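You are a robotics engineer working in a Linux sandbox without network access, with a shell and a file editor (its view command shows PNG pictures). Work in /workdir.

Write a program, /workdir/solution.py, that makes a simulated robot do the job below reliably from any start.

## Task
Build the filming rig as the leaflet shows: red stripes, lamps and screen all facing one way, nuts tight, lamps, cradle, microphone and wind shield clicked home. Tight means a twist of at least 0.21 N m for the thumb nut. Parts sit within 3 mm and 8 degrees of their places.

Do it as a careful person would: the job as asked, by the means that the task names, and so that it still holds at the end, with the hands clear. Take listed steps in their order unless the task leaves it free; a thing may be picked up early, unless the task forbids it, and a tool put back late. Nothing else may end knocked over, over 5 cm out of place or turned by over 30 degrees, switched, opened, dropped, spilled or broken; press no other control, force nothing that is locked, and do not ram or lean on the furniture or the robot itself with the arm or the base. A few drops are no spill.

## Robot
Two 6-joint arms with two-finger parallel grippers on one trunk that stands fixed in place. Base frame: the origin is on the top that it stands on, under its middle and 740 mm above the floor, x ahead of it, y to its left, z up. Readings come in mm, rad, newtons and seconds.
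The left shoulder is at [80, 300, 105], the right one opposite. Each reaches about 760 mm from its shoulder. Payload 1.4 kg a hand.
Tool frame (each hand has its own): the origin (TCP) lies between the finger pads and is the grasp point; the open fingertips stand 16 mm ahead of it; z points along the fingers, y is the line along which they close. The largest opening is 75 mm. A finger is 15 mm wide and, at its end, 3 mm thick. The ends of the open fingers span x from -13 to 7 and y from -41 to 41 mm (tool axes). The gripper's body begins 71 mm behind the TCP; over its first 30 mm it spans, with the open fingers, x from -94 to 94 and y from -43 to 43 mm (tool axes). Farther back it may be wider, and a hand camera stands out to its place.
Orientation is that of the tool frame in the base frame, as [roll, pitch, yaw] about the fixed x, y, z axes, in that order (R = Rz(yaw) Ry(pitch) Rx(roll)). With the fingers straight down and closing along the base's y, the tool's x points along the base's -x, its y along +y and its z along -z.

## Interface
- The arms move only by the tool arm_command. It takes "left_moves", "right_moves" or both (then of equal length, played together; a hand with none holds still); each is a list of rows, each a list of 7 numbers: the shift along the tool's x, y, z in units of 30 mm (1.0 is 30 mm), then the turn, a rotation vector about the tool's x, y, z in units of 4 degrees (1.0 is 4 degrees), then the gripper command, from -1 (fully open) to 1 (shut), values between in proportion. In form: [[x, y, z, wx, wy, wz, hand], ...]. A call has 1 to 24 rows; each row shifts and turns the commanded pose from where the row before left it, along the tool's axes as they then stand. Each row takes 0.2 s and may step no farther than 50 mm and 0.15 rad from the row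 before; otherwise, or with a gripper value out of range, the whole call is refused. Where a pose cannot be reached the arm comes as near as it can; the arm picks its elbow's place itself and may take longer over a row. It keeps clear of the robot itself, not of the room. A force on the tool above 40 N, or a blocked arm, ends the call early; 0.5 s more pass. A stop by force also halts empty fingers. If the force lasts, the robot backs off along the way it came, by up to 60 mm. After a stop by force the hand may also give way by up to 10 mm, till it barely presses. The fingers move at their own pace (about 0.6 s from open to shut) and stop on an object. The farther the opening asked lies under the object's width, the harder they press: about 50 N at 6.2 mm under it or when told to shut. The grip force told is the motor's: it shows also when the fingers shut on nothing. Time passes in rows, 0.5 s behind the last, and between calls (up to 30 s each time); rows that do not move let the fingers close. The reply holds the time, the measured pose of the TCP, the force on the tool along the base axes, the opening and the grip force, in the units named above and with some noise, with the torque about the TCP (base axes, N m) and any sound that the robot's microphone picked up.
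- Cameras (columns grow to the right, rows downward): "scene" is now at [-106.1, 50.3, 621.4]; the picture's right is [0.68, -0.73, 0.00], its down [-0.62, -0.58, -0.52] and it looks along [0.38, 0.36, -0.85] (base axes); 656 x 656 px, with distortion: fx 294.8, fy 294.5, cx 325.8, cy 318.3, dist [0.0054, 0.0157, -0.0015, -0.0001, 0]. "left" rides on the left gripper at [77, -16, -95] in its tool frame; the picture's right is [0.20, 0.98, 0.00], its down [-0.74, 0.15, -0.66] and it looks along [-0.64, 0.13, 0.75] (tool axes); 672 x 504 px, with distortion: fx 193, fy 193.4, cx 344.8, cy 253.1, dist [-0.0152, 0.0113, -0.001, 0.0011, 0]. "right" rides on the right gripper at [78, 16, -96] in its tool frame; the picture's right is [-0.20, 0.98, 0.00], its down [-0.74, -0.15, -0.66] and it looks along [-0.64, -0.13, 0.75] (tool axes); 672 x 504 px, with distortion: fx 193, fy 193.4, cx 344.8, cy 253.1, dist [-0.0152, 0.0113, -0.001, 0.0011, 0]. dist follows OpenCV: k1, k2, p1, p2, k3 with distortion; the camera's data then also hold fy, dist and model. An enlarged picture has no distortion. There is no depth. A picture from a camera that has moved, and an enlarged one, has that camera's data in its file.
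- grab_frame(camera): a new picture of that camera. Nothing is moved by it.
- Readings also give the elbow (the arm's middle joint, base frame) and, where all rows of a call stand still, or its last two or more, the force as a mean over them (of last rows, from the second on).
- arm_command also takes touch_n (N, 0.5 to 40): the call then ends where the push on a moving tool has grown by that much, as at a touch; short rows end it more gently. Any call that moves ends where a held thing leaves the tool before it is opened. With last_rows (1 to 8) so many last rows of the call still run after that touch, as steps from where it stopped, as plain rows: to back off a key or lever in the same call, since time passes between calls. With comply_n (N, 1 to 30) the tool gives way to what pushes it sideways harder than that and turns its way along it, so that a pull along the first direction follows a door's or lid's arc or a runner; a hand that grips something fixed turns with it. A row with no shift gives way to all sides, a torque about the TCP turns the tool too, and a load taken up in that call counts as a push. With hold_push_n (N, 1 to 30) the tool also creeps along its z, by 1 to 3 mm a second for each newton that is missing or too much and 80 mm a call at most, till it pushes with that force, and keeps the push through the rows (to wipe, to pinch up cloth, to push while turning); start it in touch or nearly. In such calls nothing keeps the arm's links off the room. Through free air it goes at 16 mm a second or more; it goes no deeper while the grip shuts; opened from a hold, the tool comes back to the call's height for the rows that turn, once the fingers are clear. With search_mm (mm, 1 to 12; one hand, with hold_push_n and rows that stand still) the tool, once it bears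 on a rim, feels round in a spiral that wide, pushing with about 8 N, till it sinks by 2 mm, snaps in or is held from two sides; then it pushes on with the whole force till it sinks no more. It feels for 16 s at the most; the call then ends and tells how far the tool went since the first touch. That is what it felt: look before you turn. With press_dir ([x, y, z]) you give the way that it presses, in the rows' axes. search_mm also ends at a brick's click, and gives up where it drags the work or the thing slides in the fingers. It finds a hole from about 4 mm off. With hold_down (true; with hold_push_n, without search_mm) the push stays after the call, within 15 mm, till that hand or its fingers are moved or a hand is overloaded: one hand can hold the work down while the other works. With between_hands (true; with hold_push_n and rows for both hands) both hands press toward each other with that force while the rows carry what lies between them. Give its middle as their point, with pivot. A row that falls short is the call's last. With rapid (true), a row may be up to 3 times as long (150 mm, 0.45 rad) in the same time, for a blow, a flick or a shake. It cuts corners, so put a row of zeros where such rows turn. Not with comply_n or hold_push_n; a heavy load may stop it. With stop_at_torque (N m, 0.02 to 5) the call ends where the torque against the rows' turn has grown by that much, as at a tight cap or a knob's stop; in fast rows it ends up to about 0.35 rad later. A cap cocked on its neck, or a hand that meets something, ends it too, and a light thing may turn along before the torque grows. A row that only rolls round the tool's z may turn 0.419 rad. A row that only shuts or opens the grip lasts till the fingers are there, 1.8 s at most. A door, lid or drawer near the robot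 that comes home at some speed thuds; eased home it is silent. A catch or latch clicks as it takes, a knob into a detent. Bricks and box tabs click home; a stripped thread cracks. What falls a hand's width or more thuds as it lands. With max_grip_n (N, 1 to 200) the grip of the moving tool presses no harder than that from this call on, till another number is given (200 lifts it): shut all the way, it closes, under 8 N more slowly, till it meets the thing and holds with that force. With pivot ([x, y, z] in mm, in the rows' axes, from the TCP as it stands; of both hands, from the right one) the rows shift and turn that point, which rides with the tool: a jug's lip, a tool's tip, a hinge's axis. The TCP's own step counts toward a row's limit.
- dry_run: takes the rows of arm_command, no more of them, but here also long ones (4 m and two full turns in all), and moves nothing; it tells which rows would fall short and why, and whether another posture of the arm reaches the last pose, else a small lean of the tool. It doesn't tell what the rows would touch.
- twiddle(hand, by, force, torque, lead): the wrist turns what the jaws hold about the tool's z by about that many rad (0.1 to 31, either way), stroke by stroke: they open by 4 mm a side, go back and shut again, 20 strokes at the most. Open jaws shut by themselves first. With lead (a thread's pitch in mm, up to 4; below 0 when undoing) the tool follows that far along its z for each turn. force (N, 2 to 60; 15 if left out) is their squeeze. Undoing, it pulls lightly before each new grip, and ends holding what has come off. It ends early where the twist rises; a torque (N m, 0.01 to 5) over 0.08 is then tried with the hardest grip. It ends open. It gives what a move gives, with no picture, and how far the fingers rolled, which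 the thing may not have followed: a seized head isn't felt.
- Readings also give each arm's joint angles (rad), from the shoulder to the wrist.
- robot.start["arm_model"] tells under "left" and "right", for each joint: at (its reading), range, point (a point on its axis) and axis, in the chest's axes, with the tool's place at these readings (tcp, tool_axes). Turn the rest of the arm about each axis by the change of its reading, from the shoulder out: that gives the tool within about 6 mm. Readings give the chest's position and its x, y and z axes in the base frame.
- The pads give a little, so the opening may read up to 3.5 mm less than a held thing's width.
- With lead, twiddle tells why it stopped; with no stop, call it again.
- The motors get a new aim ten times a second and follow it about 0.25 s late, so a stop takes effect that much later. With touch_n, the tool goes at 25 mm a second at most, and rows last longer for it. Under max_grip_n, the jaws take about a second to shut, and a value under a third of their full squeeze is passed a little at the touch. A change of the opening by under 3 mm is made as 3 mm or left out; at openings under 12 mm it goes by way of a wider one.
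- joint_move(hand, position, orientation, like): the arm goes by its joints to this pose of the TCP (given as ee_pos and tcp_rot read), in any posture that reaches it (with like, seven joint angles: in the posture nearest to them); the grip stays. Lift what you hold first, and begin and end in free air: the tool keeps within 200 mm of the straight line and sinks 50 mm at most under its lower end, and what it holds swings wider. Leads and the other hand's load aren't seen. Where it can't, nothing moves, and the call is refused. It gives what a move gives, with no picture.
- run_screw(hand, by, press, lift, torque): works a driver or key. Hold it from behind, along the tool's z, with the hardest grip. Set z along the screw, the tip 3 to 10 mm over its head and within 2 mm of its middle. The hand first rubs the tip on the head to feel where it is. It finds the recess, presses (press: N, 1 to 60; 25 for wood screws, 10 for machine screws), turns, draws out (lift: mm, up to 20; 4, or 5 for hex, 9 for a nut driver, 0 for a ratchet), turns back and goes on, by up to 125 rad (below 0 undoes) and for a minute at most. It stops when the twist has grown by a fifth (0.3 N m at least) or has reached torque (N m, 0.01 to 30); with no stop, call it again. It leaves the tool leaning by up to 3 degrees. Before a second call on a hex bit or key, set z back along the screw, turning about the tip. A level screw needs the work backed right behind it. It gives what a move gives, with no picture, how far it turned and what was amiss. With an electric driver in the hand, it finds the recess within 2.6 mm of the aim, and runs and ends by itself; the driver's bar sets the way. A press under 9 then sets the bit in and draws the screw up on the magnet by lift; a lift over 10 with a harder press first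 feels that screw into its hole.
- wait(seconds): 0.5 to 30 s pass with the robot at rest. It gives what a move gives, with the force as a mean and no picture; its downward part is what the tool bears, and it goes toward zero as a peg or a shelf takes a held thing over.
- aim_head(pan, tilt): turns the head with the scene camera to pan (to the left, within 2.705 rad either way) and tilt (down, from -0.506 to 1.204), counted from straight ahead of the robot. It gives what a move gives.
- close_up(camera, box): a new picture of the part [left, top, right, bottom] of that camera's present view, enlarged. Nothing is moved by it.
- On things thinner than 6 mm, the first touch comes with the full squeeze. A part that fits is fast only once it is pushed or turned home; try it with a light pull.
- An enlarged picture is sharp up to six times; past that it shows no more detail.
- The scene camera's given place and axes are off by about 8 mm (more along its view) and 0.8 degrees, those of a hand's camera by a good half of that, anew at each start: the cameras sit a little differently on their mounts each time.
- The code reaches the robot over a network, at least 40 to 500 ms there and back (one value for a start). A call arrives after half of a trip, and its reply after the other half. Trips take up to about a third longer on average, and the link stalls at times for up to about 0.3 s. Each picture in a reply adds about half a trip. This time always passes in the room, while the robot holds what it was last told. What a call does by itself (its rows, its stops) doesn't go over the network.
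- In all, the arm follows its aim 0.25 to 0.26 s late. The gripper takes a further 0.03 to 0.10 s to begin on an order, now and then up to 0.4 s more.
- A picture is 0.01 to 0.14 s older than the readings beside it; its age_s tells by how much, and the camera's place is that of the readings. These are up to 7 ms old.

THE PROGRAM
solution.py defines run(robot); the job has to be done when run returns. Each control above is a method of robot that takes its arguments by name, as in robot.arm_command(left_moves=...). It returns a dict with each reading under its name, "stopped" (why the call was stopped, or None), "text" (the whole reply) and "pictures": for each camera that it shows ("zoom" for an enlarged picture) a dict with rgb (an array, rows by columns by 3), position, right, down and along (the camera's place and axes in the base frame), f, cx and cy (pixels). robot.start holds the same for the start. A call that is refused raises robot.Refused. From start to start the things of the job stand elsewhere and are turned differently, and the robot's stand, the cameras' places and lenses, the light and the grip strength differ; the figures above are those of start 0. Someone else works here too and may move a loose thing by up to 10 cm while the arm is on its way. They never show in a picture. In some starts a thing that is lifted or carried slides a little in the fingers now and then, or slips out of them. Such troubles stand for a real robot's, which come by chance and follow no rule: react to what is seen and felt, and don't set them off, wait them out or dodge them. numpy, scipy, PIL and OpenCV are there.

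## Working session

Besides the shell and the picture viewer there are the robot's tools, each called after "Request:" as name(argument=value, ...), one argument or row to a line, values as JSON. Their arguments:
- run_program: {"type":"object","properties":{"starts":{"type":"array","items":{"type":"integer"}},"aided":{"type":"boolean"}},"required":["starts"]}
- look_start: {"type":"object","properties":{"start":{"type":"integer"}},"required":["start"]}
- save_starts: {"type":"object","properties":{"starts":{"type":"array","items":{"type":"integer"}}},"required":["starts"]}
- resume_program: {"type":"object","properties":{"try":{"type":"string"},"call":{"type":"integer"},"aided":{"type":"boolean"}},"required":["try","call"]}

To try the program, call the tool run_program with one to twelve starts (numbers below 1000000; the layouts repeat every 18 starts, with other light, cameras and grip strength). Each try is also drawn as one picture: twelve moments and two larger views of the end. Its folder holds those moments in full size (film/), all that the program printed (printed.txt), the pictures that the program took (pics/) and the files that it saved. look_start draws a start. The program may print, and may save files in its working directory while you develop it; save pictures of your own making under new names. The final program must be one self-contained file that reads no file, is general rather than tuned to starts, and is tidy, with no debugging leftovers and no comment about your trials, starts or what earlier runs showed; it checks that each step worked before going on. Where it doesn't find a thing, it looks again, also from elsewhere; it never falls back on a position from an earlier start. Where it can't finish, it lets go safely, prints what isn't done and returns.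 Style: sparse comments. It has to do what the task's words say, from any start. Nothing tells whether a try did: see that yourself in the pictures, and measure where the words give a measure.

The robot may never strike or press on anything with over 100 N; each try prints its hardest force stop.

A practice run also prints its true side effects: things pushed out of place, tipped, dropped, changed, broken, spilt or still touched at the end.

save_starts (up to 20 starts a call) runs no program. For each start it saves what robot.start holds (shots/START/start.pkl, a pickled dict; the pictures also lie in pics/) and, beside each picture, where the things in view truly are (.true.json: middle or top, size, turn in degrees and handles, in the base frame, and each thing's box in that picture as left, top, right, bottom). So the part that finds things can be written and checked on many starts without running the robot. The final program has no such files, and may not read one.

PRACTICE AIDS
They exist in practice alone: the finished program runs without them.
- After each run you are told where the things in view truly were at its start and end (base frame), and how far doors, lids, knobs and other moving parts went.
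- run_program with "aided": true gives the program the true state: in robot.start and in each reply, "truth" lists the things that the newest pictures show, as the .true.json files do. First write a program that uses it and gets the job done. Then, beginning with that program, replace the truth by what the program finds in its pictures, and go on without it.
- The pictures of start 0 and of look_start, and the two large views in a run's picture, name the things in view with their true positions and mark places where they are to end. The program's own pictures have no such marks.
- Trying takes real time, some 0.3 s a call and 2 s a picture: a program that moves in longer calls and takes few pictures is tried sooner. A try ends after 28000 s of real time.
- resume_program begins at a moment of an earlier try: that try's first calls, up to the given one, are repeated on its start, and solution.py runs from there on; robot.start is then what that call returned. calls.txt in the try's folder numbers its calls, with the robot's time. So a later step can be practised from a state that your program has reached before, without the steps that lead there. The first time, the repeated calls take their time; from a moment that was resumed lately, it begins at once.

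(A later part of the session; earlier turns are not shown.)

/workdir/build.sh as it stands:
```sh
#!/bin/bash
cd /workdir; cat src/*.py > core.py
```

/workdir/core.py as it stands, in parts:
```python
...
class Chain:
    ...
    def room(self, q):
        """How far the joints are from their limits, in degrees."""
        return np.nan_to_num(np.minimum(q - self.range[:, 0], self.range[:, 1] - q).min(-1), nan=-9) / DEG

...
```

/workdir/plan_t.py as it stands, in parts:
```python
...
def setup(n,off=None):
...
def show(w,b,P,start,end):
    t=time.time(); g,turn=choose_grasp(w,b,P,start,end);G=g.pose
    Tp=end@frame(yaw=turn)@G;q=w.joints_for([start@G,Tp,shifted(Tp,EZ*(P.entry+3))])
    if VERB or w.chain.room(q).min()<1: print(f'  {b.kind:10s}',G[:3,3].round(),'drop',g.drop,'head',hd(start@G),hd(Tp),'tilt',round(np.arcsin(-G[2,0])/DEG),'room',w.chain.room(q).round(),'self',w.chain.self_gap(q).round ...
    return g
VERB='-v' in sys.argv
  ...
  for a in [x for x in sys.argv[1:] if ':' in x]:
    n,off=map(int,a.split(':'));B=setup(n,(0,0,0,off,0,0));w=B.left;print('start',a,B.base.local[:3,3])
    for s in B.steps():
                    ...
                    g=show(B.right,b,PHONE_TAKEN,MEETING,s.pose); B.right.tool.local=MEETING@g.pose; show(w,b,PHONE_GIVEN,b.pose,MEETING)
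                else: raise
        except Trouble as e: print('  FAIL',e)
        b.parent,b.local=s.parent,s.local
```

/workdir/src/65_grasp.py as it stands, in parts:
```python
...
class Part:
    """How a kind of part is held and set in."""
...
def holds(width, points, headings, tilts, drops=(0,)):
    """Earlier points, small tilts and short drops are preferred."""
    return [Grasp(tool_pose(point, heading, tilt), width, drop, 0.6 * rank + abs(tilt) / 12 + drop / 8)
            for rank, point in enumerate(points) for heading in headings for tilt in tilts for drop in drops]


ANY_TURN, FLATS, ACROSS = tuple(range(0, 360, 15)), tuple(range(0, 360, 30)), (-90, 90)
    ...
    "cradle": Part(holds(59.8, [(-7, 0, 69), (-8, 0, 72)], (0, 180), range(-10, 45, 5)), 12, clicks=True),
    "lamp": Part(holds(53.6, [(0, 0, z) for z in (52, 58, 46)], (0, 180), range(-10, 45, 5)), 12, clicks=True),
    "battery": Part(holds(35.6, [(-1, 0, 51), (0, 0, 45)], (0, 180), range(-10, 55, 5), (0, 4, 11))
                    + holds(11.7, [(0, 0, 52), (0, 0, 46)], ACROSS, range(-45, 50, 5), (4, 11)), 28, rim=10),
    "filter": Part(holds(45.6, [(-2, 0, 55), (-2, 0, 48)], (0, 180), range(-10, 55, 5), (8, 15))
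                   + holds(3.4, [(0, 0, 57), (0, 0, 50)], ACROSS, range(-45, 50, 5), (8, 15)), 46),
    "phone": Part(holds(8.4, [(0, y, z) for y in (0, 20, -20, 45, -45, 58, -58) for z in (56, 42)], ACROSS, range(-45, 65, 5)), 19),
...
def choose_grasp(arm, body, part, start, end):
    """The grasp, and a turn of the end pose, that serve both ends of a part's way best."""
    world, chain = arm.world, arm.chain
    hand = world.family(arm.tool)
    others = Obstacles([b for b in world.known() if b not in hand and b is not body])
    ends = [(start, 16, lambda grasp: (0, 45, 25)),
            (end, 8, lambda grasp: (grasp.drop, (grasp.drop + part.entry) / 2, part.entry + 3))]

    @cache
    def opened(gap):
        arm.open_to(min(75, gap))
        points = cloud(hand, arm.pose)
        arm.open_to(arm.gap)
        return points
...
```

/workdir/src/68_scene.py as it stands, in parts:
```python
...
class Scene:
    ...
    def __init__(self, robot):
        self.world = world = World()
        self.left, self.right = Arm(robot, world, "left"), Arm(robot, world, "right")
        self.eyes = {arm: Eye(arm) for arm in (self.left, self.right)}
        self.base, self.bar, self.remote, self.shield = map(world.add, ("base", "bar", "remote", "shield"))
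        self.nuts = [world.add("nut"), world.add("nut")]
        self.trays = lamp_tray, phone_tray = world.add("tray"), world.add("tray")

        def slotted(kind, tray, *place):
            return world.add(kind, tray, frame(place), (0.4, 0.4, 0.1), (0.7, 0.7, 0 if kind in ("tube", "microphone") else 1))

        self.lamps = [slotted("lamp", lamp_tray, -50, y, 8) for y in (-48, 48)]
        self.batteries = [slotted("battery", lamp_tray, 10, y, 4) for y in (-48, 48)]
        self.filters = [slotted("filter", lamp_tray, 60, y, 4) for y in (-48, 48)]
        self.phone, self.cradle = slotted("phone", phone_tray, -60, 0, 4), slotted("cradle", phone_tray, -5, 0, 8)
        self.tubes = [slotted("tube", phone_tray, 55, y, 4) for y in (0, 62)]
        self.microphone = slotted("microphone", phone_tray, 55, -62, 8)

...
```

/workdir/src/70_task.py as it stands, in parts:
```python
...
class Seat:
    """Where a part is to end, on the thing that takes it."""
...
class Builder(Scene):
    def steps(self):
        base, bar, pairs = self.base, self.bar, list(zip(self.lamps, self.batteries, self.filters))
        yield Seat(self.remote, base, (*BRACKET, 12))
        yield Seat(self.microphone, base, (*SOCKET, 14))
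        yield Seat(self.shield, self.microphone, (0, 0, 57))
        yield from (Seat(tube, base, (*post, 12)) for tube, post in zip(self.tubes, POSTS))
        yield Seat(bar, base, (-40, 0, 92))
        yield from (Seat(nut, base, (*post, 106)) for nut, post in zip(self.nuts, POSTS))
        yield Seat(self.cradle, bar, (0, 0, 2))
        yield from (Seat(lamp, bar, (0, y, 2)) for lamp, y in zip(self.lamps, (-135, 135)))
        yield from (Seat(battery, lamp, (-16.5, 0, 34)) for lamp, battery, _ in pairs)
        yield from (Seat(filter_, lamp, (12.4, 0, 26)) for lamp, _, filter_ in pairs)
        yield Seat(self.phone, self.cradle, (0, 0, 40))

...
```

```bash
cd /workdir && python3 - <<'EOF'
import re
p='src/65_grasp.py'; s=open(p).read()
s=s.replace('lambda grasp: (0, 45, 25))','lambda grasp: (0, 45, 15))')
s=s.replace('"lamp": Part(holds(53.6, [(0, 0, z) for z in (52, 58, 46)], (0, 180), range(-10, 45, 5)), 12, clicks=True),',
 '"lamp": Part(holds(53.6, [(0, 0, 52), (0, 0, 58), (0, 0, 46), (0, 0, 64), (6, 0, 64)], (0, 180), range(-10, 45, 5)),\n                 12, clicks=True),')
s=s.replace('holds(11.7, [(0, 0, 52), (0, 0, 46)], ACROSS, range(-45, 50, 5), (4, 11))','holds(11.7, [(0, 0, 52), (0, 0, 46)], ACROSS, range(-45, 70, 5), (4, 11))')
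s=s.replace('holds(3.4, [(0, 0, 57), (0, 0, 50)], ACROSS, range(-45, 50, 5), (8, 15))','holds(3.4, [(0, 0, 57), (0, 0, 50)], ACROSS, range(-45, 70, 5), (8, 15))')
open(p,'w').write(s)
p='src/70_task.py'; s=open(p).read()
s=s.replace('base, bar, pairs = self.base, self.bar, list(zip(self.lamps, self.batteries, self.filters))','base, bar, lamps = self.base, self.bar, self.lamps')
s=s.replace('''        yield from (Seat(lamp, bar, (0, y, 2)) for lamp, y in zip(self.lamps, (-135, 135)))
        yield from (Seat(battery, lamp, (-16.5, 0, 34)) for lamp, battery, _ in pairs)
        yield from (Seat(filter_, lamp, (12.4, 0, 26)) for lamp, _, filter_ in pairs)
''','''        yield from (Seat(lamp, bar, (0, y, 2)) for lamp, y in zip(lamps, (135, -135)))
        yield from (Seat(battery, lamp, (-16.5, 0, 34)) for battery, lamp in zip(self.batteries, lamps))
        yield from (Seat(filter_, lamp, (12.4, 0, 26)) for filter_, lamp in zip(self.filters, lamps))
''')
open(p,'w').write(s)
p='src/68_scene.py'; s=open(p).read()
s=s.replace('self.lamps = [slotted("lamp", lamp_tray, -50, y, 8) for y in (-48, 48)]','self.lamps = [slotted("lamp", lamp_tray, -50, y, 8) for y in (48, -48)]')
open(p,'w').write(s)
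p='plan_t.py'; s=open(p).read()
s=s.replace("                else: raise\n","                else: print('   right:'); v=VERB; VERB=True; show(B.right,b,s.part,b.pose,s.pose); VERB=v\n")
s=s.replace("B=setup(n,(0,0,0,off,0,0))","B=setup(n,(0,0,0,off,0,0) if off<10 else np.random.default_rng(off+100*n).normal(size=6)*(2,1.5,1.5,2.5,2,2))")
s=s.replace("w.chain.room(q).min()<1:","w.chain.room(q).min()<-1.5:")
open(p,'w').write(s)
EOF
./build.sh && (python3 plan_t.py $(for i in 0 1 2 3 4 5 6 7 8; do echo $i:-6 $i:0 $i:6 $i:11 $i:12; done) > /tmp/p1.txt & python3 plan_t.py $(for i in 9 10 11 12 13 14 15 16 17; do echo $i:-6 $i:0 $i:6 $i:11 $i:12; done) > /tmp/p2.txt; wait; cat /tmp/p1.txt /tmp/p2.txt | grep -B1 -v ^start | grep -v '^--')
```

```text
start 1:-6 [240. 400.   0.]
   right:
  FAIL no way to hold the cradle
  lamp       [ 0.  0. 52.] drop 0 head -7 0 tilt 20 room [26. 10.  7.] self [ 31. 124. 124.] roll [ 58. -61.] 0.0s
  lamp       [ 0.  0. 52.] drop 0 head -7 0 tilt 25 room [29. 11.  9.] self [110.  18.  25.] roll [72. 16.] 0.0s
  battery    [ 0.  0. 45.] drop 11 head -7 0 tilt 40 room [44.  8.  1.] self [125. 118. 120.] roll [ 64. -74.] 0.1s
  battery    [-1.  0. 51.] drop 4 head -7 0 tilt 40 room [30.  8.  3.] self [47. 22. 39.] roll [52. 29.] 0.1s
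  filter     [-2.  0. 55.] drop 15 head -7 0 tilt 45 room [47. 14.  3.] self [148. 127. 129.] roll [ 54. -69.] 0.1s
  filter     [-2.  0. 55.] drop 15 head -7 0 tilt 45 room [30. 18. 11.] self [80.  9. 47.] roll [40. 21.] 0.0s
  phone      [ 0. 45. 42.] drop 0 head 65 90 tilt 25 room [32.  7.  2.] self [196.  88.  93.] roll [-12.  48.] 0.1s
start 1:0 [240. 400.   0.]
  remote     [ 0.  0. 19.] drop 0 head 88 90 tilt 0 room [11. 34. 32.] self [208. 129. 128.] roll [107.  48.] 0.0s
  microphone [ 0.  0. 44.] drop 0 head 65 15 tilt 0 room [14. 28. 25.] self [139.  58.  59.] roll [1. 1.] 0.0s
  shield     [ 0.  0. 24.] drop 0 head 15 15 tilt 0 room [31. 19. 13.] self [170.  61.  63.] roll [29.  1.] 0.0s
  tube       [ 0.  0. 50.] drop 0 head 65 45 tilt 15 room [28. 28.  4.] self [185.  18.  72.] roll [ 1. 34.] 0.3s
  tube       [ 0.  0. 50.] drop 0 head 65 45 tilt 20 room [23. 41. 18.] self [169.  36.  72.] roll [ 1. -6.] 0.4s
  bar        [ 0.  0. 19.] drop 0 head 97 90 tilt 0 room [33. 14.  6.] self [194.  69.  77.] roll [76. 44.] 0.0s
  nut        [ 0.  0. 19.] drop 7 head 48 30 tilt 0 room [27.  9.  5.] self [156.  37.  42.] roll [-0. 15.] 0.0s
  nut        [ 0.  0. 19.] drop 7 head 134 60 tilt 0 room [13. 13.  8.] self [195.  73.  73.] roll [88.  7.] 0.0s
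  cradle     [-7.  0. 69.] drop 0 head -25 0 tilt 0 room [ 4.  2. -1.] self [171.  53.  55.] roll [-92. -29.] 0.0s
  lamp       [ 0.  0. 52.] drop 0 head -7 0 tilt 15 room [31. 14. 11.] self [ 50. 140. 139.] roll [ 54. -58.] 0.0s
  lamp       [ 0.  0. 52.] drop 0 head -7 0 tilt 20 room [34. 15. 12.] self [129.  31.  38.] roll [69. 15.] 0.0s
  battery    [-1.  0. 51.] drop 11 head -7 0 tilt 25 room [41.  9.  2.] self [150. 136. 134.] roll [ 59. -67.] 0.1s
  battery    [-1.  0. 51.] drop 4 head -7 0 tilt 40 room [30. 14.  9.] self [63. 27. 51.] roll [52. 29.] 0.1s
  filter     [-2.  0. 55.] drop 15 head -7 0 tilt 35 room [50. 16.  5.] self [170. 145. 143.] roll [ 53. -65.] 0.1s
  filter     [-2.  0. 55.] drop 15 head -7 0 tilt 35 room [37. 19. 11.] self [105.  37.  64.] roll [39. 17.] 0.1s
  phone      [ 0. 20. 56.] drop 0 head 65 90 tilt 30 room [49.  7.  3.] self [238.  93. 100.] roll [-12.  58.] 0.1s
start 1:6 [240. 400.   0.]
  remote     [ 0.  0. 19.] drop 0 head 88 90 tilt 0 room [11. 40. 38.] self [225. 146. 145.] roll [107.  48.] 0.0s
  microphone [ 0.  0. 44.] drop 0 head 65 15 tilt 0 room [20. 34. 31.] self [159.  74.  75.] roll [1. 1.] 0.0s
  shield     [ 0.  0. 24.] drop 0 head 15 15 tilt 0 room [37. 25. 19.] self [187.  76.  78.] roll [29.  1.] 0.0s
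  tube       [ 0.  0. 50.] drop 0 head 65 45 tilt 15 room [34. 33. 10.] self [204.  32.  84.] roll [ 1. 34.] 0.3s
  tube       [ 0.  0. 50.] drop 0 head 65 45 tilt 20 room [29. 41. 24.] self [188.  54.  88.] roll [ 1. -6.] 0.4s
  bar        [ 0.  0. 19.] drop 0 head 97 90 tilt 0 room [39. 20. 12.] self [210.  83.  92.] roll [76. 44.] 0.0s
  nut        [ 0.  0. 19.] drop 7 head 48 0 tilt 0 room [33. 15. 11.] self [176.  27.  33.] roll [-0. -8.] 0.0s
  nut        [ 0.  0. 19.] drop 7 head -46 60 tilt 0 room [18. 19. 14.] self [205.  88.  88.] roll [-82.   7.] 0.0s
  cradle     [-7.  0. 69.] drop 0 head -25 0 tilt 0 room [10.  8.  5.] self [186.  64.  66.] roll [-92. -29.] 0.0s
  lamp       [ 0.  0. 52.] drop 0 head -7 0 tilt 5 room [34. 16. 13.] self [ 75. 154. 152.] roll [ 48. -54.] 0.0s
  lamp       [ 0.  0. 52.] drop 0 head -7 0 tilt 10 room [37. 16. 13.] self [149.  46.  51.] roll [64. 13.] 0.0s
  battery    [-1.  0. 51.] drop 11 head -7 0 tilt 15 room [42. 12.  5.] self [172. 151. 146.] roll [ 56. -62.] 0.1s
  battery    [-1.  0. 51.] drop 11 head -7 0 tilt 30 room [36. 17. 11.] self [89. 50. 66.] roll [48. 21.] 0.1s
  filter     [-2.  0. 55.] drop 15 head -7 0 tilt 35 room [54. 22. 11.] self [187. 162. 160.] roll [ 53. -65.] 0.1s
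  filter     [-2.  0. 55.] drop 15 head -7 0 tilt 25 room [45. 20. 10.] self [130.  58.  77.] roll [37. 15.] 0.1s
  phone      [ 0.  0. 56.] drop 0 head 65 90 tilt 15 room [30.  7.  2.] self [190. 104. 108.] roll [-13.  54.] 0.1s
start 1:11 [240. 400.   0.]
  remote     [ 0.  0. 19.] drop 0 head 88 90 tilt 0 room [16. 33. 31.] self [207. 124. 124.] roll [102.  43.] 0.0s
  microphone [ 0.  0. 44.] drop 0 head 140 15 tilt 0 room [18. 26. 23.] self [191.  53.  54.] roll [65. -4.] 0.1s
  shield     [ 0.  0. 24.] drop 0 head 15 15 tilt 0 room [29. 18. 12.] self [158.  56.  57.] roll [24. -4.] 0.0s
  tube       [ 0.  0. 50.] drop 0 head 65 45 tilt 15 room [27. 27.  3.] self [179.   9.  61.] roll [-4. 29.] 0.3s
  tube       [ 0.  0. 50.] drop 0 head 65 60 tilt 20 room [21. 41. 16.] self [163.  37.  72.] roll [-4.  4.] 0.3s
  bar        [ 0. 25. 19.] drop 0 head 97 90 tilt 15 room [34. 19. 12.] self [191.  71.  83.] roll [73. 42.] 0.0s
  nut        [ 0.  0. 19.] drop 7 head 48 30 tilt 0 room [25.  8.  3.] self [150.  28.  33.] roll [-5. 10.] 0.0s
  nut        [ 0.  0. 19.] drop 7 head 134 60 tilt 0 room [12. 11.  7.] self [190.  65.  65.] roll [83.  2.] 0.0s
   right:
  FAIL no way to hold the cradle
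  lamp       [ 0.  0. 52.] drop 0 head -7 0 tilt 20 room [30. 15. 11.] self [ 42. 138. 138.] roll [ 53. -66.] 0.0s
  lamp       [ 0.  0. 52.] drop 0 head -7 0 tilt 20 room [32. 13. 10.] self [123.  22.  29.] roll [64. 10.] 0.0s
  battery    [-1.  0. 51.] drop 11 head -7 0 tilt 35 room [44. 10.  3.] self [139. 134. 134.] roll [ 58. -77.] 0.1s
  battery    [-1.  0. 51.] drop 4 head -7 0 tilt 40 room [30. 12.  7.] self [59. 22. 41.] roll [47. 24.] 0.1s
  filter     [-2.  0. 55.] drop 15 head -7 0 tilt 35 room [49. 15.  4.] self [165. 143. 141.] roll [ 48. -70.] 0.1s
  filter     [-2.  0. 55.] drop 15 head -7 0 tilt 40 room [34. 20. 12.] self [92. 22. 54.] roll [35. 14.] 0.0s
  phone      [ 0. 20. 56.] drop 0 head 65 90 tilt 35 room [56.  6.  2.] self [252.  87.  94.] roll [-17.  57.] 0.3s
start 1:12 [240. 400.   0.]
  remote     [ 0.  0. 19.] drop 0 head 88 90 tilt 0 room [16. 35. 33.] self [210. 126. 126.] roll [102.  44.] 0.0s
  microphone [ 0.  0. 44.] drop 0 head 65 15 tilt 0 room [15. 29. 25.] self [139.  54.  55.] roll [-4. -3.] 0.1s
  shield     [ 0.  0. 24.] drop 0 head 15 15 tilt 0 room [31. 20. 14.] self [162.  57.  60.] roll [24. -3.] 0.0s
  tube       [ 0.  0. 50.] drop 0 head 65 -30 tilt 10 room [19. 27.  2.] self [156.  11.  59.] roll [ -4. -41.] 0.3s
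  tube       [ 0.  0. 50.] drop 0 head 65 60 tilt 20 room [23. 40. 18.] self [170.  38.  74.] roll [-4.  4.] 0.3s
  bar        [ 0.  0. 19.] drop 0 head 97 90 tilt 0 room [34. 14.  7.] self [190.  67.  76.] roll [71. 40.] 0.0s
  nut        [ 0.  0. 19.] drop 7 head 48 30 tilt 0 room [28. 10.  5.] self [155.  27.  33.] roll [-4. 11.] 0.0s
  nut        [ 0.  0. 19.] drop 7 head 134 60 tilt 0 room [14. 13.  9.] self [196.  67.  68.] roll [83.  3.] 0.0s
  cradle     [-7.  0. 69.] drop 0 head -25 0 tilt 0 room [ 4.  3. -1.] self [171.  60.  62.] roll [-96. -34.] 0.0s
  lamp       [ 0.  0. 52.] drop 0 head -7 0 tilt 15 room [31. 15. 12.] self [ 47. 141. 141.] roll [ 50. -63.] 0.0s
  lamp       [ 0.  0. 52.] drop 0 head -7 0 tilt 20 room [34. 15. 13.] self [125.  22.  29.] roll [65. 10.] 0.0s
  battery    [-1.  0. 51.] drop 11 head -7 0 tilt 25 room [42. 10.  3.] self [146. 138. 136.] roll [ 55. -71.] 0.1s
  battery    [-1.  0. 51.] drop 4 head -7 0 tilt 40 room [29. 14. 10.] self [61. 18. 42.] roll [47. 24.] 0.1s
  filter     [-2.  0. 55.] drop 15 head -7 0 tilt 35 room [51. 17.  6.] self [167. 146. 145.] roll [ 48. -69.] 0.1s
  filter     [-2.  0. 55.] drop 15 head -7 0 tilt 35 room [36. 20. 11.] self [97. 29. 57.] roll [34. 13.] 0.0s
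  phone      [ 0. 20. 56.] drop 0 head 65 90 tilt 25 room [40.  7.  2.] self [220.  94.  99.] roll [-17.  50.] 0.1s
start 2:-6 [240. 300.   0.]
  remote     [ 0.  0. 19.] drop 0 head -54 -90 tilt 10 room [22. 20. 20.] self [163.  66.  67.] roll [-13. -98.] 0.0s
  microphone [ 0.  0. 44.] drop 0 head 23 -15 tilt 0 room [19. 22. 19.] self [115.  42.  44.] roll [-23.  -1.] 0.1s
  shield     [ 0.  0. 24.] drop 0 head -30 -15 tilt 10 room [33. 21. 15.] self [155.  39.  45.] roll [ 5. -2.] 0.0s
  tube       [ 0.  0. 50.] drop 0 head 53 0 tilt 20 room [41. 28.  3.] self [147.   4.  57.] roll [-3. 29.] 0.2s
  tube       [ 0.  0. 50.] drop 0 head 68 60 tilt 20 room [38. 27.  3.] self [179.  10.  62.] roll [ 6. 33.] 0.3s
  bar        [ 0. 60. 19.] drop 0 head 95 90 tilt 10 room [28.  7. -0.] self [181.  36.  50.] roll [82. 62.] 0.0s
  nut        [ 0.  0. 19.] drop 7 head 68 -30 tilt 0 room [15.  5.  0.] self [174.  17.  22.] roll [34. -1.] 0.0s
  nut        [ 0.  0. 19.] drop 7 head -40 30 tilt 0 room [14.  5.  0.] self [192.  19.  24.] roll [-75.   1.] 0.0s
  cradle     [-8.  0. 72.] drop 0 head 8 0 tilt 25 room [29.  6.  4.] self [155.   9.  16.] roll [-59.  -0.] 0.0s
  lamp       [ 0.  0. 52.] drop 0 head 3 0 tilt 20 room [23. 10.  7.] self [140.  62.  66.] roll [ 82. -46.] 0.0s
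  lamp       [ 0.  0. 52.] drop 0 head 3 0 tilt 25 room [16. 12.  9.] self [190.  73.  79.] roll [86. 48.] 0.0s
  battery    [ 0.  0. 45.] drop 11 head 3 0 tilt 35 room [24.  6. -0.] self [204.  61.  72.] roll [ 80. -60.] 0.1s
  battery    [ 0.  0. 45.] drop 11 head 3 0 tilt 35 room [33.  6. -0.] self [149.  70.  81.] roll [77. 60.] 0.1s
  filter     [-2.  0. 55.] drop 15 head 3 0 tilt 40 room [29. 13.  3.] self [212.  58.  77.] roll [ 73. -53.] 0.1s
  filter     [-2.  0. 55.] drop 15 head 3 0 tilt 40 room [38. 13.  3.] self [163.  79.  98.] roll [68. 53.] 0.1s
  phone      [  0. -52.  56.] drop 0 head 60 90 tilt 50 room [44. 48. 41.] self [157. 241. 222.] roll [ -5. -11.] 0.0s
  phone      [ 0. 59. 54.] drop 0 head 98 60 tilt 0 room [15.  9.  9.] self [136. 160. 160.] roll [19. 90.] 0.0s
start 2:0 [240. 300.   0.]
  remote     [ 0.  0. 19.] drop 0 head -54 -90 tilt 10 room [28. 20. 20.] self [182.  81.  82.] roll [-13. -98.] 0.0s
  microphone [ 0.  0. 44.] drop 0 head 23 -15 tilt 0 room [25. 28. 25.] self [132.  57.  58.] roll [-23.  -1.] 0.1s
  shield     [ 0.  0. 24.] drop 0 head -30 -15 tilt 0 room [25. 19. 13.] self [157.  59.  61.] roll [ 5. -1.] 0.0s
  tube       [ 0.  0. 50.] drop 0 head 68 0 tilt 15 room [40. 32.  7.] self [172.  20.  68.] roll [12. 27.] 0.1s
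  tube       [ 0.  0. 50.] drop 0 head 68 60 tilt 25 room [51. 30. 11.] self [206.  19.  73.] roll [ 6. 36.] 0.3s
  bar        [ 0. 25. 19.] drop 0 head 95 90 tilt 0 room [33. 10.  3.] self [196.  43.  56.] roll [83. 64.] 0.0s
  nut        [ 0.  0. 19.] drop 7 head 38 -30 tilt 0 room [20. 11.  6.] self [158.  28.  32.] roll [ 6. -1.] 0.0s
  nut        [ 0.  0. 19.] drop 7 head -10 30 tilt 0 room [16. 11.  6.] self [178.  29.  34.] roll [-47.   1.] 0.0s
  cradle     [-8.  0. 72.] drop 0 head 8 0 tilt 25 room [35. 12. 10.] self [172.  18.  26.] roll [-59.  -0.] 0.0s
  lamp       [ 0.  0. 52.] drop 0 head 3 0 tilt 15 room [29. 14. 11.] self [158.  76.  80.] roll [ 79. -43.] 0.0s
  lamp       [ 0.  0. 52.] drop 0 head 3 0 tilt 15 room [22. 14. 11.] self [206.  92.  97.] roll [82. 43.] 0.0s
  battery    [-1.  0. 51.] drop 11 head 3 0 tilt 25 room [27.  9.  2.] self [215.  83.  91.] roll [ 77. -53.] 0.1s
  battery    [-1.  0. 51.] drop 11 head 3 0 tilt 25 room [35.  9.  2.] self [168.  91.  99.] roll [73. 53.] 0.1s
  filter     [-2.  0. 55.] drop 15 head 3 0 tilt 35 room [33. 17.  7.] self [226.  79.  96.] roll [ 72. -51.] 0.1s
  filter     [-2.  0. 55.] drop 15 head 3 0 tilt 35 room [42. 17.  7.] self [181.  98. 114.] roll [67. 51.] 0.1s
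  phone      [  0. -52.  56.] drop 0 head 60 90 tilt 50 room [44. 48. 41.] self [157. 241. 222.] roll [ -5. -11.] 0.0s
  phone      [ 0. 59. 54.] drop 0 head 98 60 tilt 0 room [21. 15. 15.] self [154. 177. 176.] roll [19. 90.] 0.1s
start 2:6 [240. 300.   0.]
  remote     [ 0.  0. 19.] drop 0 head -54 -90 tilt 0 room [13. 28. 28.] self [135.  96.  96.] roll [-12. -90.] 0.0s
  microphone [ 0.  0. 44.] drop 0 head 23 -15 tilt 0 room [31. 34. 31.] self [151.  72.  73.] roll [-23.  -1.] 0.0s
  shield     [ 0.  0. 24.] drop 0 head -30 -15 tilt 0 room [31. 25. 19.] self [177.  75.  76.] roll [ 5. -1.] 0.0s
  tube       [ 0.  0. 50.] drop 0 head 68 0 tilt 15 room [46. 35. 13.] self [191.  33.  81.] roll [12. 27.] 0.2s
  tube       [ 0.  0. 50.] drop 0 head 68 45 tilt 10 room [34. 36. 11.] self [196.  22.  66.] roll [ 6. 15.] 0.3s
  bar        [ 0.  0. 19.] drop 0 head -85 -90 tilt 0 room [39. 15.  8.] self [212.  54.  69.] roll [-79. -73.] 0.0s
  nut        [ 0.  0. 19.] drop 7 head 38 -30 tilt 0 room [26. 17. 12.] self [178.  40.  44.] roll [ 6. -1.] 0.0s
  nut        [ 0.  0. 19.] drop 7 head 50 30 tilt 0 room [18. 17. 12.] self [158.  41.  46.] roll [8. 1.] 0.0s
  cradle     [-7.  0. 69.] drop 0 head 8 0 tilt 15 room [36. 14. 11.] self [190.  33.  39.] roll [-56.  -0.] 0.0s
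  lamp       [ 0.  0. 52.] drop 0 head 3 0 tilt 5 room [34. 16. 12.] self [175.  88.  91.] roll [ 74. -38.] 0.0s
  lamp       [ 0.  0. 52.] drop 0 head 3 0 tilt 5 room [26. 16. 12.] self [218. 110. 113.] roll [78. 38.] 0.0s
  battery    [-1.  0. 51.] drop 11 head 3 0 tilt 15 room [30. 11.  5.] self [226.  97. 102.] roll [ 73. -47.] 0.1s
  battery    [ 0.  0. 52.] drop 11 head -87 -90 tilt 10 room [42. 10.  3.] self [150.  88.  91.] roll [-20. -39.] 0.1s
  filter     [-2.  0. 55.] drop 15 head 3 0 tilt 30 room [36. 22. 11.] self [239.  98. 113.] roll [ 71. -48.] 0.1s
  filter     [-2.  0. 55.] drop 15 head 3 0 tilt 30 room [46. 22. 11.] self [199. 117. 130.] roll [65. 48.] 0.1s
  phone      [ 0. 45. 42.] drop 0 head 98 90 tilt 10 room [42.  4. -1.] self [184.  85.  91.] roll [21. 67.] 0.1s
start 2:11 [240. 300.   0.]
  remote     [ 0.  0. 19.] drop 0 head -54 -90 tilt 10 room [29. 23. 23.] self [184.  76.  77.] roll [ -9. -95.] 0.0s
  microphone [ 0.  0. 44.] drop 0 head 23 -15 tilt 0 room [26. 29. 25.] self [128.  55.  56.] roll [-19.   2.] 0.0s
  shield     [ 0.  0. 24.] drop 0 head -45 -15 tilt 0 room [26. 20. 14.] self [154.  59.  61.] roll [-5.  2.] 0.0s
  tube       [ 0.  0. 50.] drop 0 head 53 0 tilt 20 room [48. 31. 10.] self [164.  20.  73.] roll [ 1. 33.] 0.2s
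  tube       [ 0.  0. 50.] drop 0 head 53 60 tilt 20 room [44. 31. 10.] self [193.  22.  79.] roll [-5. 37.] 0.3s
  bar        [ 0.  0. 19.] drop 0 head -85 -90 tilt 0 room [34. 10.  2.] self [191.  35.  50.] roll [-75. -69.] 0.0s
  nut        [ 0.  0. 19.] drop 7 head 38 -30 tilt 0 room [21. 11.  7.] self [162.  27.  32.] roll [10.  2.] 0.0s
  nut        [ 0.  0. 19.] drop 7 head 80 30 tilt 0 room [16. 11.  7.] self [185.  30.  35.] roll [39.  5.] 0.0s
  cradle     [-8.  0. 72.] drop 0 head 8 0 tilt 25 room [36. 13. 11.] self [168.  18.  26.] roll [-56.   3.] 0.0s
< truncated lines 143-562 >
... drop 7 head 50 -30 tilt 0 room [31. 17. 12.] self [186.  40.  44.] roll [13. -1.] 0.0s
  nut        [ 0.  0. 19.] drop 7 head 62 30 tilt 0 room [16. 17. 12.] self [168.  41.  46.] roll [26.  1.] 0.0s
  cradle     [-7.  0. 69.] drop 0 head 8 0 tilt 15 room [37. 14. 11.] self [172.  33.  39.] roll [-53.  -0.] 0.0s
  lamp       [ 0.  0. 52.] drop 0 head -9 0 tilt 5 room [34. 16. 12.] self [190.  88.  91.] roll [ 53. -38.] 0.0s
  lamp       [ 0.  0. 52.] drop 0 head -9 0 tilt 5 room [26. 16. 12.] self [212. 110. 113.] roll [61. 38.] 0.0s
  battery    [-1.  0. 51.] drop 11 head -9 0 tilt 20 room [35. 13.  7.] self [235.  98. 105.] roll [ 57. -50.] 0.1s
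  battery    [ 0.  0. 52.] drop 11 head -99 -90 tilt 25 room [52. 16. 10.] self [203.  91. 100.] roll [-42. -47.] 0.1s
  filter     [-2.  0. 55.] drop 15 head -9 0 tilt 30 room [42. 22. 11.] self [250.  98. 113.] roll [ 53. -48.] 0.1s
  filter     [-2.  0. 55.] drop 15 head -9 0 tilt 30 room [54. 22. 11.] self [237. 117. 130.] roll [44. 48.] 0.1s
  phone      [ 0. 45. 42.] drop 0 head 98 90 tilt 10 room [44.  4. -1.] self [169.  85.  91.] roll [23. 67.] 0.1s
start 7:11 [240. 300.   0.]
  remote     [ 0.  0. 19.] drop 0 head -80 -90 tilt 0 room [12. 27. 27.] self [150.  82.  83.] roll [-35. -91.] 0.0s
  microphone [ 0.  0. 44.] drop 0 head 23 -15 tilt 0 room [26. 27. 24.] self [122.  58.  59.] roll [-19.  -2.] 0.0s
  shield     [ 0.  0. 24.] drop 0 head -30 -15 tilt 0 room [25. 19. 13.] self [155.  60.  62.] roll [ 5. -2.] 0.0s
  tube       [ 0.  0. 50.] drop 0 head 68 0 tilt 15 room [40. 31.  6.] self [162.  22.  69.] roll [14. 27.] 0.2s
  tube       [ 0.  0. 50.] drop 0 head 53 60 tilt 25 room [52. 31. 10.] self [187.  20.  74.] roll [-7. 35.] 0.3s
  bar        [ 0. 25. 19.] drop 0 head 78 90 tilt 0 room [30.  9.  2.] self [199.  45.  58.] roll [63. 63.] 0.0s
  nut        [ 0.  0. 19.] drop 7 head 50 -30 tilt 0 room [24. 10.  5.] self [164.  29.  33.] roll [12. -2.] 0.0s
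  nut        [ 0.  0. 19.] drop 7 head -28 30 tilt 0 room [14. 10.  5.] self [184.  31.  35.] roll [-58.   1.] 0.0s
  cradle     [-8.  0. 72.] drop 0 head 8 0 tilt 25 room [36. 12.  9.] self [156.  20.  27.] roll [-57.  -1.] 0.0s
  lamp       [ 0.  0. 52.] drop 0 head -9 0 tilt 20 room [36. 15. 12.] self [173.  76.  80.] roll [ 57. -46.] 0.0s
  lamp       [ 0.  0. 52.] drop 0 head -9 0 tilt 20 room [28. 15. 12.] self [212.  91.  96.] roll [64. 45.] 0.0s
  battery    [-1.  0. 51.] drop 11 head -9 0 tilt 30 room [36.  9.  3.] self [231.  82.  92.] roll [ 58. -57.] 0.1s
  battery    [ 0.  0. 52.] drop 11 head -99 -90 tilt 25 room [45.  9.  3.] self [186.  77.  85.] roll [-43. -48.] 0.1s
  filter     [-2.  0. 55.] drop 15 head -9 0 tilt 35 room [41. 16.  6.] self [243.  81.  96.] roll [ 52. -51.] 0.1s
  filter     [-2.  0. 55.] drop 15 head -9 0 tilt 35 room [52. 17.  7.] self [223.  99. 114.] roll [44. 50.] 0.1s
  phone      [  0. -52.  56.] drop 0 head 60 90 tilt 50 room [44. 48. 41.] self [157. 241. 222.] roll [ -5. -11.] 0.0s
  phone      [ 0. 45. 54.] drop 0 head 98 60 tilt -10 room [13. 17. 16.] self [129. 178. 177.] roll [19. 87.] 0.0s
start 7:12 [240. 300.   0.]
  remote     [ 0.  0. 19.] drop 0 head -80 -90 tilt 0 room [13. 29. 29.] self [153.  83.  83.] roll [-33. -89.] 0.0s
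  microphone [ 0.  0. 44.] drop 0 head 23 -15 tilt 0 room [27. 29. 25.] self [123.  61.  62.] roll [-17.   0.] 0.0s
  shield     [ 0.  0. 24.] drop 0 head -45 -15 tilt 0 room [27. 20. 14.] self [156.  64.  66.] roll [-6.  0.] 0.0s
  tube       [ 0.  0. 50.] drop 0 head 53 0 tilt 20 room [49. 33. 10.] self [156.  25.  77.] roll [ 2. 31.] 0.1s
  tube       [ 0.  0. 50.] drop 0 head 53 60 tilt 25 room [54. 31. 12.] self [190.  23.  82.] roll [-4. 38.] 0.3s
  bar        [ 0.  0. 19.] drop 0 head 78 90 tilt 0 room [32. 10.  3.] self [201.  48.  62.] roll [69. 74.] 0.0s
  nut        [ 0.  0. 19.] drop 7 head 20 -30 tilt 0 room [26. 11.  7.] self [161.  32.  36.] roll [-13.   0.] 0.0s
  nut        [ 0.  0. 19.] drop 7 head -28 30 tilt 0 room [16. 11.  7.] self [188.  35.  39.] roll [-55.   3.] 0.0s
  cradle     [-7.  0. 69.] drop 0 head 8 0 tilt 25 room [38. 14. 11.] self [153.  22.  30.] roll [-54.   2.] 0.0s
  lamp       [ 0.  0. 52.] drop 0 head -9 0 tilt 15 room [35. 15. 12.] self [177.  73.  77.] roll [ 58. -41.] 0.0s
  lamp       [ 0.  0. 52.] drop 0 head -9 0 tilt 15 room [27. 15. 12.] self [212.  95.  99.] roll [65. 45.] 0.0s
  battery    [-1.  0. 51.] drop 11 head -9 0 tilt 25 room [34. 10.  3.] self [230.  80.  88.] roll [ 60. -51.] 0.1s
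  battery    [ 0.  0. 52.] drop 11 head -99 -90 tilt 25 room [47. 11.  5.] self [185.  73.  82.] roll [-40. -45.] 0.1s
  filter     [-2.  0. 55.] drop 15 head -9 0 tilt 35 room [43. 18.  8.] self [248.  77.  94.] roll [ 55. -49.] 0.1s
  filter     [-2.  0. 55.] drop 15 head -9 0 tilt 35 room [54. 18.  8.] self [226. 100. 116.] roll [46. 52.] 0.1s
  phone      [  0. -52.  56.] drop 0 head 60 90 tilt 50 room [44. 48. 41.] self [157. 241. 222.] roll [ -5. -11.] 0.0s
  phone      [ 0. 45. 54.] drop 0 head 98 60 tilt -10 room [15. 18. 18.] self [137. 181. 181.] roll [22. 90.] 0.0s
start 8:-6 [240. 400.   0.]
  remote     [ 0.  0. 19.] drop 0 head -58 -90 tilt 0 room [21.  2.  2.] self [141.  74.  75.] roll [ -22. -116.] 0.0s
  microphone [ 0.  0. 44.] drop 0 head -28 15 tilt 0 room [15. 22. 18.] self [189.  44.  45.] roll [-82.   1.] 0.0s
  shield     [ 0.  0. 24.] drop 0 head -30 15 tilt 10 room [38. 21. 15.] self [108.  40.  46.] roll [-7.  1.] 0.0s
  tube       [ 0.  0. 50.] drop 15 head 62 45 tilt 20 room [33. 24.  0.] self [188.  -2.  59.] roll [-1. 37.] 0.3s
  tube       [ 0.  0. 50.] drop 0 head 62 60 tilt 20 room [20. 38. 12.] self [159.  28.  64.] roll [-2.  9.] 0.3s
  bar        [ 0. 25. 19.] drop 0 head 85 90 tilt 20 room [32. 16.  9.] self [203.  57.  70.] roll [67. 50.] 0.0s
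  nut        [ 0.  0. 19.] drop 7 head 69 30 tilt 0 room [24.  3. -1.] self [141.  28.  33.] roll [15. 15.] 0.0s
  nut        [ 0.  0. 19.] drop 0 head 60 30 tilt 20 room [20. 47. 47.] self [165. 170. 169.] roll [ 9. -1.] 0.2s
  nut        [ 0.  0. 19.] drop 7 head 30 60 tilt 0 room [18.  7.  2.] self [138.  58.  58.] roll [-1.  7.] 0.0s
  cradle     [-7.  0. 69.] drop 0 head -13 0 tilt 25 room [4. 7. 4.] self [168.  41.  47.] roll [-88. -42.] 0.0s
  lamp       [ 0.  0. 52.] drop 0 head 29 0 tilt 15 room [16.  8.  5.] self [ 61. 123. 123.] roll [ 98. -58.] 0.0s
  lamp       [ 0.  0. 52.] drop 0 head 29 0 tilt 20 room [17.  9.  6.] self [139.  21.  27.] roll [99. 15.] 0.0s
  battery    [ 0.  0. 45.] drop 11 head 29 0 tilt 40 room [18.  7.  1.] self [139. 118. 120.] roll [100. -74.] 0.1s
  battery    [-1.  0. 51.] drop 4 head 29 0 tilt 40 room [13.  8.  3.] self [54. 21. 38.] roll [105.  29.] 0.1s
  filter     [-2.  0. 55.] drop 15 head 29 0 tilt 45 room [24. 14.  2.] self [143. 127. 129.] roll [ 91. -69.] 0.1s
  filter     [-2.  0. 55.] drop 15 head 29 0 tilt 45 room [23. 18. 11.] self [54.  8. 46.] roll [92. 21.] 0.0s
  phone      [ 0. 45. 42.] drop 0 head 77 90 tilt 25 room [39.  7.  2.] self [210.  88.  93.] roll [-0. 48.] 0.1s
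start 8:0 [240. 400.   0.]
  remote     [ 0.  0. 19.] drop 0 head -58 -90 tilt -10 room [13.  9.  9.] self [134.  85.  85.] roll [ -20. -109.] 0.0s
  microphone [ 0.  0. 44.] drop 0 head 77 15 tilt 0 room [15. 28. 24.] self [151.  58.  59.] roll [15.  1.] 0.0s
  shield     [ 0.  0. 24.] drop 0 head -30 15 tilt 0 room [32. 19. 13.] self [127.  61.  62.] roll [-7.  1.] 0.0s
  tube       [ 0.  0. 50.] drop 0 head 62 45 tilt 15 room [30. 28.  4.] self [187.  18.  71.] roll [-1. 34.] 0.3s
  tube       [ 0.  0. 50.] drop 0 head 62 45 tilt 20 room [26. 41. 18.] self [178.  36.  71.] roll [-2. -6.] 0.3s
  bar        [ 0.  0. 19.] drop 0 head 85 90 tilt 0 room [28. 14.  6.] self [205.  69.  77.] roll [63. 44.] 0.0s
  nut        [ 0.  0. 19.] drop 7 head 69 30 tilt 0 room [30.  9.  5.] self [160.  36.  41.] roll [15. 15.] 0.0s
  nut        [ 0.  0. 19.] drop 0 head 60 30 tilt 20 room [26. 53. 53.] self [184. 189. 189.] roll [ 9. -1.] 0.2s
  nut        [ 0.  0. 19.] drop 7 head 30 60 tilt 0 room [24. 13.  8.] self [158.  72.  72.] roll [-1.  7.] 0.0s
  cradle     [-7.  0. 69.] drop 0 head -13 0 tilt 25 room [10. 13. 10.] self [184.  53.  59.] roll [-88. -42.] 0.0s
  lamp       [ 0.  0. 52.] drop 0 head 29 0 tilt 15 room [20. 14. 11.] self [ 75. 140. 139.] roll [ 98. -58.] 0.0s
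  lamp       [ 0.  0. 52.] drop 0 head 29 0 tilt 20 room [19. 15. 12.] self [155.  30.  37.] roll [99. 15.] 0.0s
  battery    [-1.  0. 51.] drop 11 head 29 0 tilt 25 room [28.  9.  2.] self [159. 136. 134.] roll [ 89. -67.] 0.1s
  battery    [-1.  0. 51.] drop 11 head 29 0 tilt 35 room [19. 12.  7.] self [70. 35. 52.] roll [99. 24.] 0.1s
  filter     [-2.  0. 55.] drop 15 head 29 0 tilt 30 room [32. 15.  3.] self [162. 145. 141.] roll [ 82. -63.] 0.1s
  filter     [-2.  0. 55.] drop 15 head 29 0 tilt 35 room [31. 19. 11.] self [73. 37. 63.] roll [82. 17.] 0.1s
  phone      [ 0. 20. 56.] drop 0 head 77 90 tilt 30 room [54.  7.  3.] self [234.  93. 100.] roll [-0. 58.] 0.1s
start 8:6 [240. 400.   0.]
  remote     [ 0.  0. 19.] drop 0 head -58 -90 tilt -10 room [19.  9.  9.] self [153. 102. 102.] roll [ -20. -109.] 0.0s
  microphone [ 0.  0. 44.] drop 0 head 77 15 tilt 0 room [21. 34. 30.] self [170.  73.  74.] roll [15.  1.] 0.1s
  shield     [ 0.  0. 24.] drop 0 head -30 15 tilt 0 room [38. 25. 19.] self [146.  76.  77.] roll [-7.  1.] 0.0s
  tube       [ 0.  0. 50.] drop 0 head 62 45 tilt 15 room [36. 33. 10.] self [206.  31.  83.] roll [-1. 34.] 0.3s
  tube       [ 0.  0. 50.] drop 0 head 62 45 tilt 20 room [32. 41. 24.] self [196.  53.  87.] roll [-2. -6.] 0.3s
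  bar        [ 0.  0. 19.] drop 0 head 85 90 tilt 0 room [34. 20. 12.] self [222.  84.  92.] roll [63. 44.] 0.0s
  nut        [ 0.  0. 19.] drop 7 head 69 0 tilt 0 room [36. 15. 11.] self [178.  27.  33.] roll [15. -8.] 0.0s
  nut        [ 0.  0. 19.] drop 0 head 60 30 tilt 20 room [32. 59. 59.] self [202. 209. 209.] roll [ 9. -1.] 0.2s
  nut        [ 0.  0. 19.] drop 7 head 30 60 tilt 0 room [30. 19. 14.] self [178.  87.  87.] roll [-1.  7.] 0.0s
  cradle     [-7.  0. 69.] drop 0 head -13 0 tilt 15 room [15. 15. 12.] self [199.  68.  73.] roll [-84. -36.] 0.0s
  lamp       [ 0.  0. 52.] drop 0 head 29 0 tilt 0 room [32. 13. 10.] self [ 89. 149. 147.] roll [ 85. -52.] 0.0s
  lamp       [ 0.  0. 52.] drop 0 head 29 0 tilt 10 room [26. 16. 13.] self [173.  45.  51.] roll [92. 13.] 0.0s
  battery    [-1.  0. 51.] drop 11 head 29 0 tilt 10 room [35. 10.  3.] self [176. 149. 142.] roll [ 81. -59.] 0.1s
  battery    [-1.  0. 51.] drop 11 head 29 0 tilt 30 room [24. 16. 11.] self [87. 49. 65.] roll [94. 21.] 0.1s
  filter     [-2.  0. 55.] drop 15 head 29 0 tilt 30 room [36. 21.  9.] self [180. 162. 158.] roll [ 82. -63.] 0.1s
  filter     [-2.  0. 55.] drop 15 head 29 0 tilt 25 room [38. 20. 10.] self [94. 57. 76.] roll [74. 15.] 0.1s
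  phone      [ 0.  0. 56.] drop 0 head 77 90 tilt 15 room [37.  7.  2.] self [206. 104. 108.] roll [-0. 54.] 0.1s
start 8:11 [240. 400.   0.]
  remote     [ 0.  0. 19.] drop 0 head -58 -90 tilt 0 room [23.  2.  2.] self [151.  85.  86.] roll [ -22. -116.] 0.0s
  microphone [ 0.  0. 44.] drop 0 head 2 15 tilt 0 room [15. 24. 21.] self [180.  53.  54.] roll [-53.   1.] 0.0s
  shield     [ 0.  0. 24.] drop 0 head -15 15 tilt 0 room [28. 16. 10.] self [125.  56.  57.] roll [7. 1.] 0.0s
  tube       [ 0.  0. 50.] drop 0 head 62 45 tilt 20 room [35. 26.  3.] self [196.   7.  67.] roll [-1. 37.] 0.3s
  tube       [ 0.  0. 50.] drop 0 head 62 45 tilt 20 room [22. 40. 14.] self [166.  31.  65.] roll [-2. -6.] 0.3s
  bar        [ 0. 25. 19.] drop 0 head 85 90 tilt 20 room [34. 19. 11.] self [212.  66.  79.] roll [67. 50.] 0.0s
  nut        [ 0.  0. 19.] drop 7 head 69 30 tilt 0 room [26.  6.  1.] self [151.  35.  39.] roll [15. 15.] 0.0s
  nut        [ 0.  0. 19.] drop 0 head 60 30 tilt 20 room [22. 50. 49.] self [172. 181. 180.] roll [ 9. -1.] 0.2s
  nut        [ 0.  0. 19.] drop 7 head 30 60 tilt 0 room [20.  9.  4.] self [147.  66.  66.] roll [-1.  7.] 0.0s
  cradle     [-7.  0. 69.] drop 0 head -13 0 tilt 25 room [6. 9. 6.] self [174.  48.  54.] roll [-88. -42.] 0.0s
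  lamp       [ 0.  0. 52.] drop 0 head 29 0 tilt 15 room [19. 11.  7.] self [ 71. 132. 132.] roll [ 98. -59.] 0.0s
  lamp       [ 0.  0. 52.] drop 0 head 29 0 tilt 25 room [16. 14. 11.] self [146.  25.  32.] roll [102.  16.] 0.0s
  battery    [ 0.  0. 45.] drop 11 head 29 0 tilt 35 room [22.  9.  2.] self [150. 129. 129.] roll [ 96. -72.] 0.1s
  battery    [-1.  0. 51.] drop 11 head 29 0 tilt 35 room [19.  9.  4.] self [65. 33. 48.] roll [99. 24.] 0.1s
  filter     [-2.  0. 55.] drop 15 head 29 0 tilt 40 room [28. 14.  3.] self [154. 138. 137.] roll [ 88. -67.] 0.1s
  filter     [-2.  0. 55.] drop 15 head 29 0 tilt 40 room [27. 18. 10.] self [66. 28. 58.] roll [87. 19.] 0.0s
  phone      [ 0. 45. 42.] drop 0 head 77 90 tilt 25 room [41.  9.  4.] self [218.  96. 102.] roll [-0. 48.] 0.1s
start 8:12 [240. 400.   0.]
  remote     [ 0.  0. 19.] drop 0 head -58 -90 tilt -10 room [19.  8.  8.] self [154. 106. 105.] roll [ -21. -110.] 0.0s
  microphone [ 0.  0. 44.] drop 0 head 77 15 tilt 0 room [21. 34. 31.] self [170.  76.  77.] roll [14.  1.] 0.0s
  shield     [ 0.  0. 24.] drop 0 head -15 15 tilt 0 room [38. 25. 19.] self [153.  78.  80.] roll [6. 1.] 0.0s
  tube       [ 0.  0. 50.] drop 0 head 62 45 tilt 15 room [36. 34. 10.] self [206.  33.  84.] roll [-1. 33.] 0.3s
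  tube       [ 0.  0. 50.] drop 0 head 62 45 tilt 20 room [32. 42. 24.] self [196.  57.  90.] roll [-3. -7.] 0.3s
  bar        [ 0.  0. 19.] drop 0 head 85 90 tilt 0 room [35. 20. 12.] self [223.  87.  95.] roll [63. 44.] 0.0s
  nut        [ 0.  0. 19.] drop 7 head 69 0 tilt 0 room [36. 15. 11.] self [180.  30.  35.] roll [15. -8.] 0.0s
  nut        [ 0.  0. 19.] drop 0 head 60 30 tilt 20 room [32. 59. 59.] self [202. 212. 211.] roll [ 9. -2.] 0.2s
  nut        [ 0.  0. 19.] drop 7 head 30 60 tilt 0 room [30. 19. 14.] self [179.  89.  89.] roll [-2.  7.] 0.0s
  cradle     [-7.  0. 69.] drop 0 head -13 0 tilt 15 room [15. 15. 12.] self [199.  71.  76.] roll [-84. -37.] 0.0s
  lamp       [ 0.  0. 52.] drop 0 head 29 0 tilt 0 room [32. 14. 10.] self [ 93. 151. 149.] roll [ 84. -53.] 0.0s
  lamp       [ 0.  0. 52.] drop 0 head 29 0 tilt 5 room [29. 13. 10.] self [177.  48.  52.] roll [89. 11.] 0.0s
  battery    [-1.  0. 51.] drop 11 head 29 0 tilt 10 room [35. 10.  3.] self [178. 150. 144.] roll [ 80. -60.] 0.1s
  battery    [-1.  0. 51.] drop 11 head 29 0 tilt 30 room [25. 17. 11.] self [90. 51. 67.] roll [93. 21.] 0.1s
  filter     [-2.  0. 55.] drop 15 head 29 0 tilt 30 room [37. 21.  9.] self [182. 165. 160.] roll [ 81. -63.] 0.1s
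  filter     [-2.  0. 55.] drop 15 head 29 0 tilt 25 room [38. 20. 10.] self [98. 59. 78.] roll [73. 14.] 0.1s
  phone      [ 0.  0. 56.] drop 0 head 77 90 tilt 15 room [37.  7.  2.] self [206. 106. 110.] roll [-1. 53.] 0.1s
```

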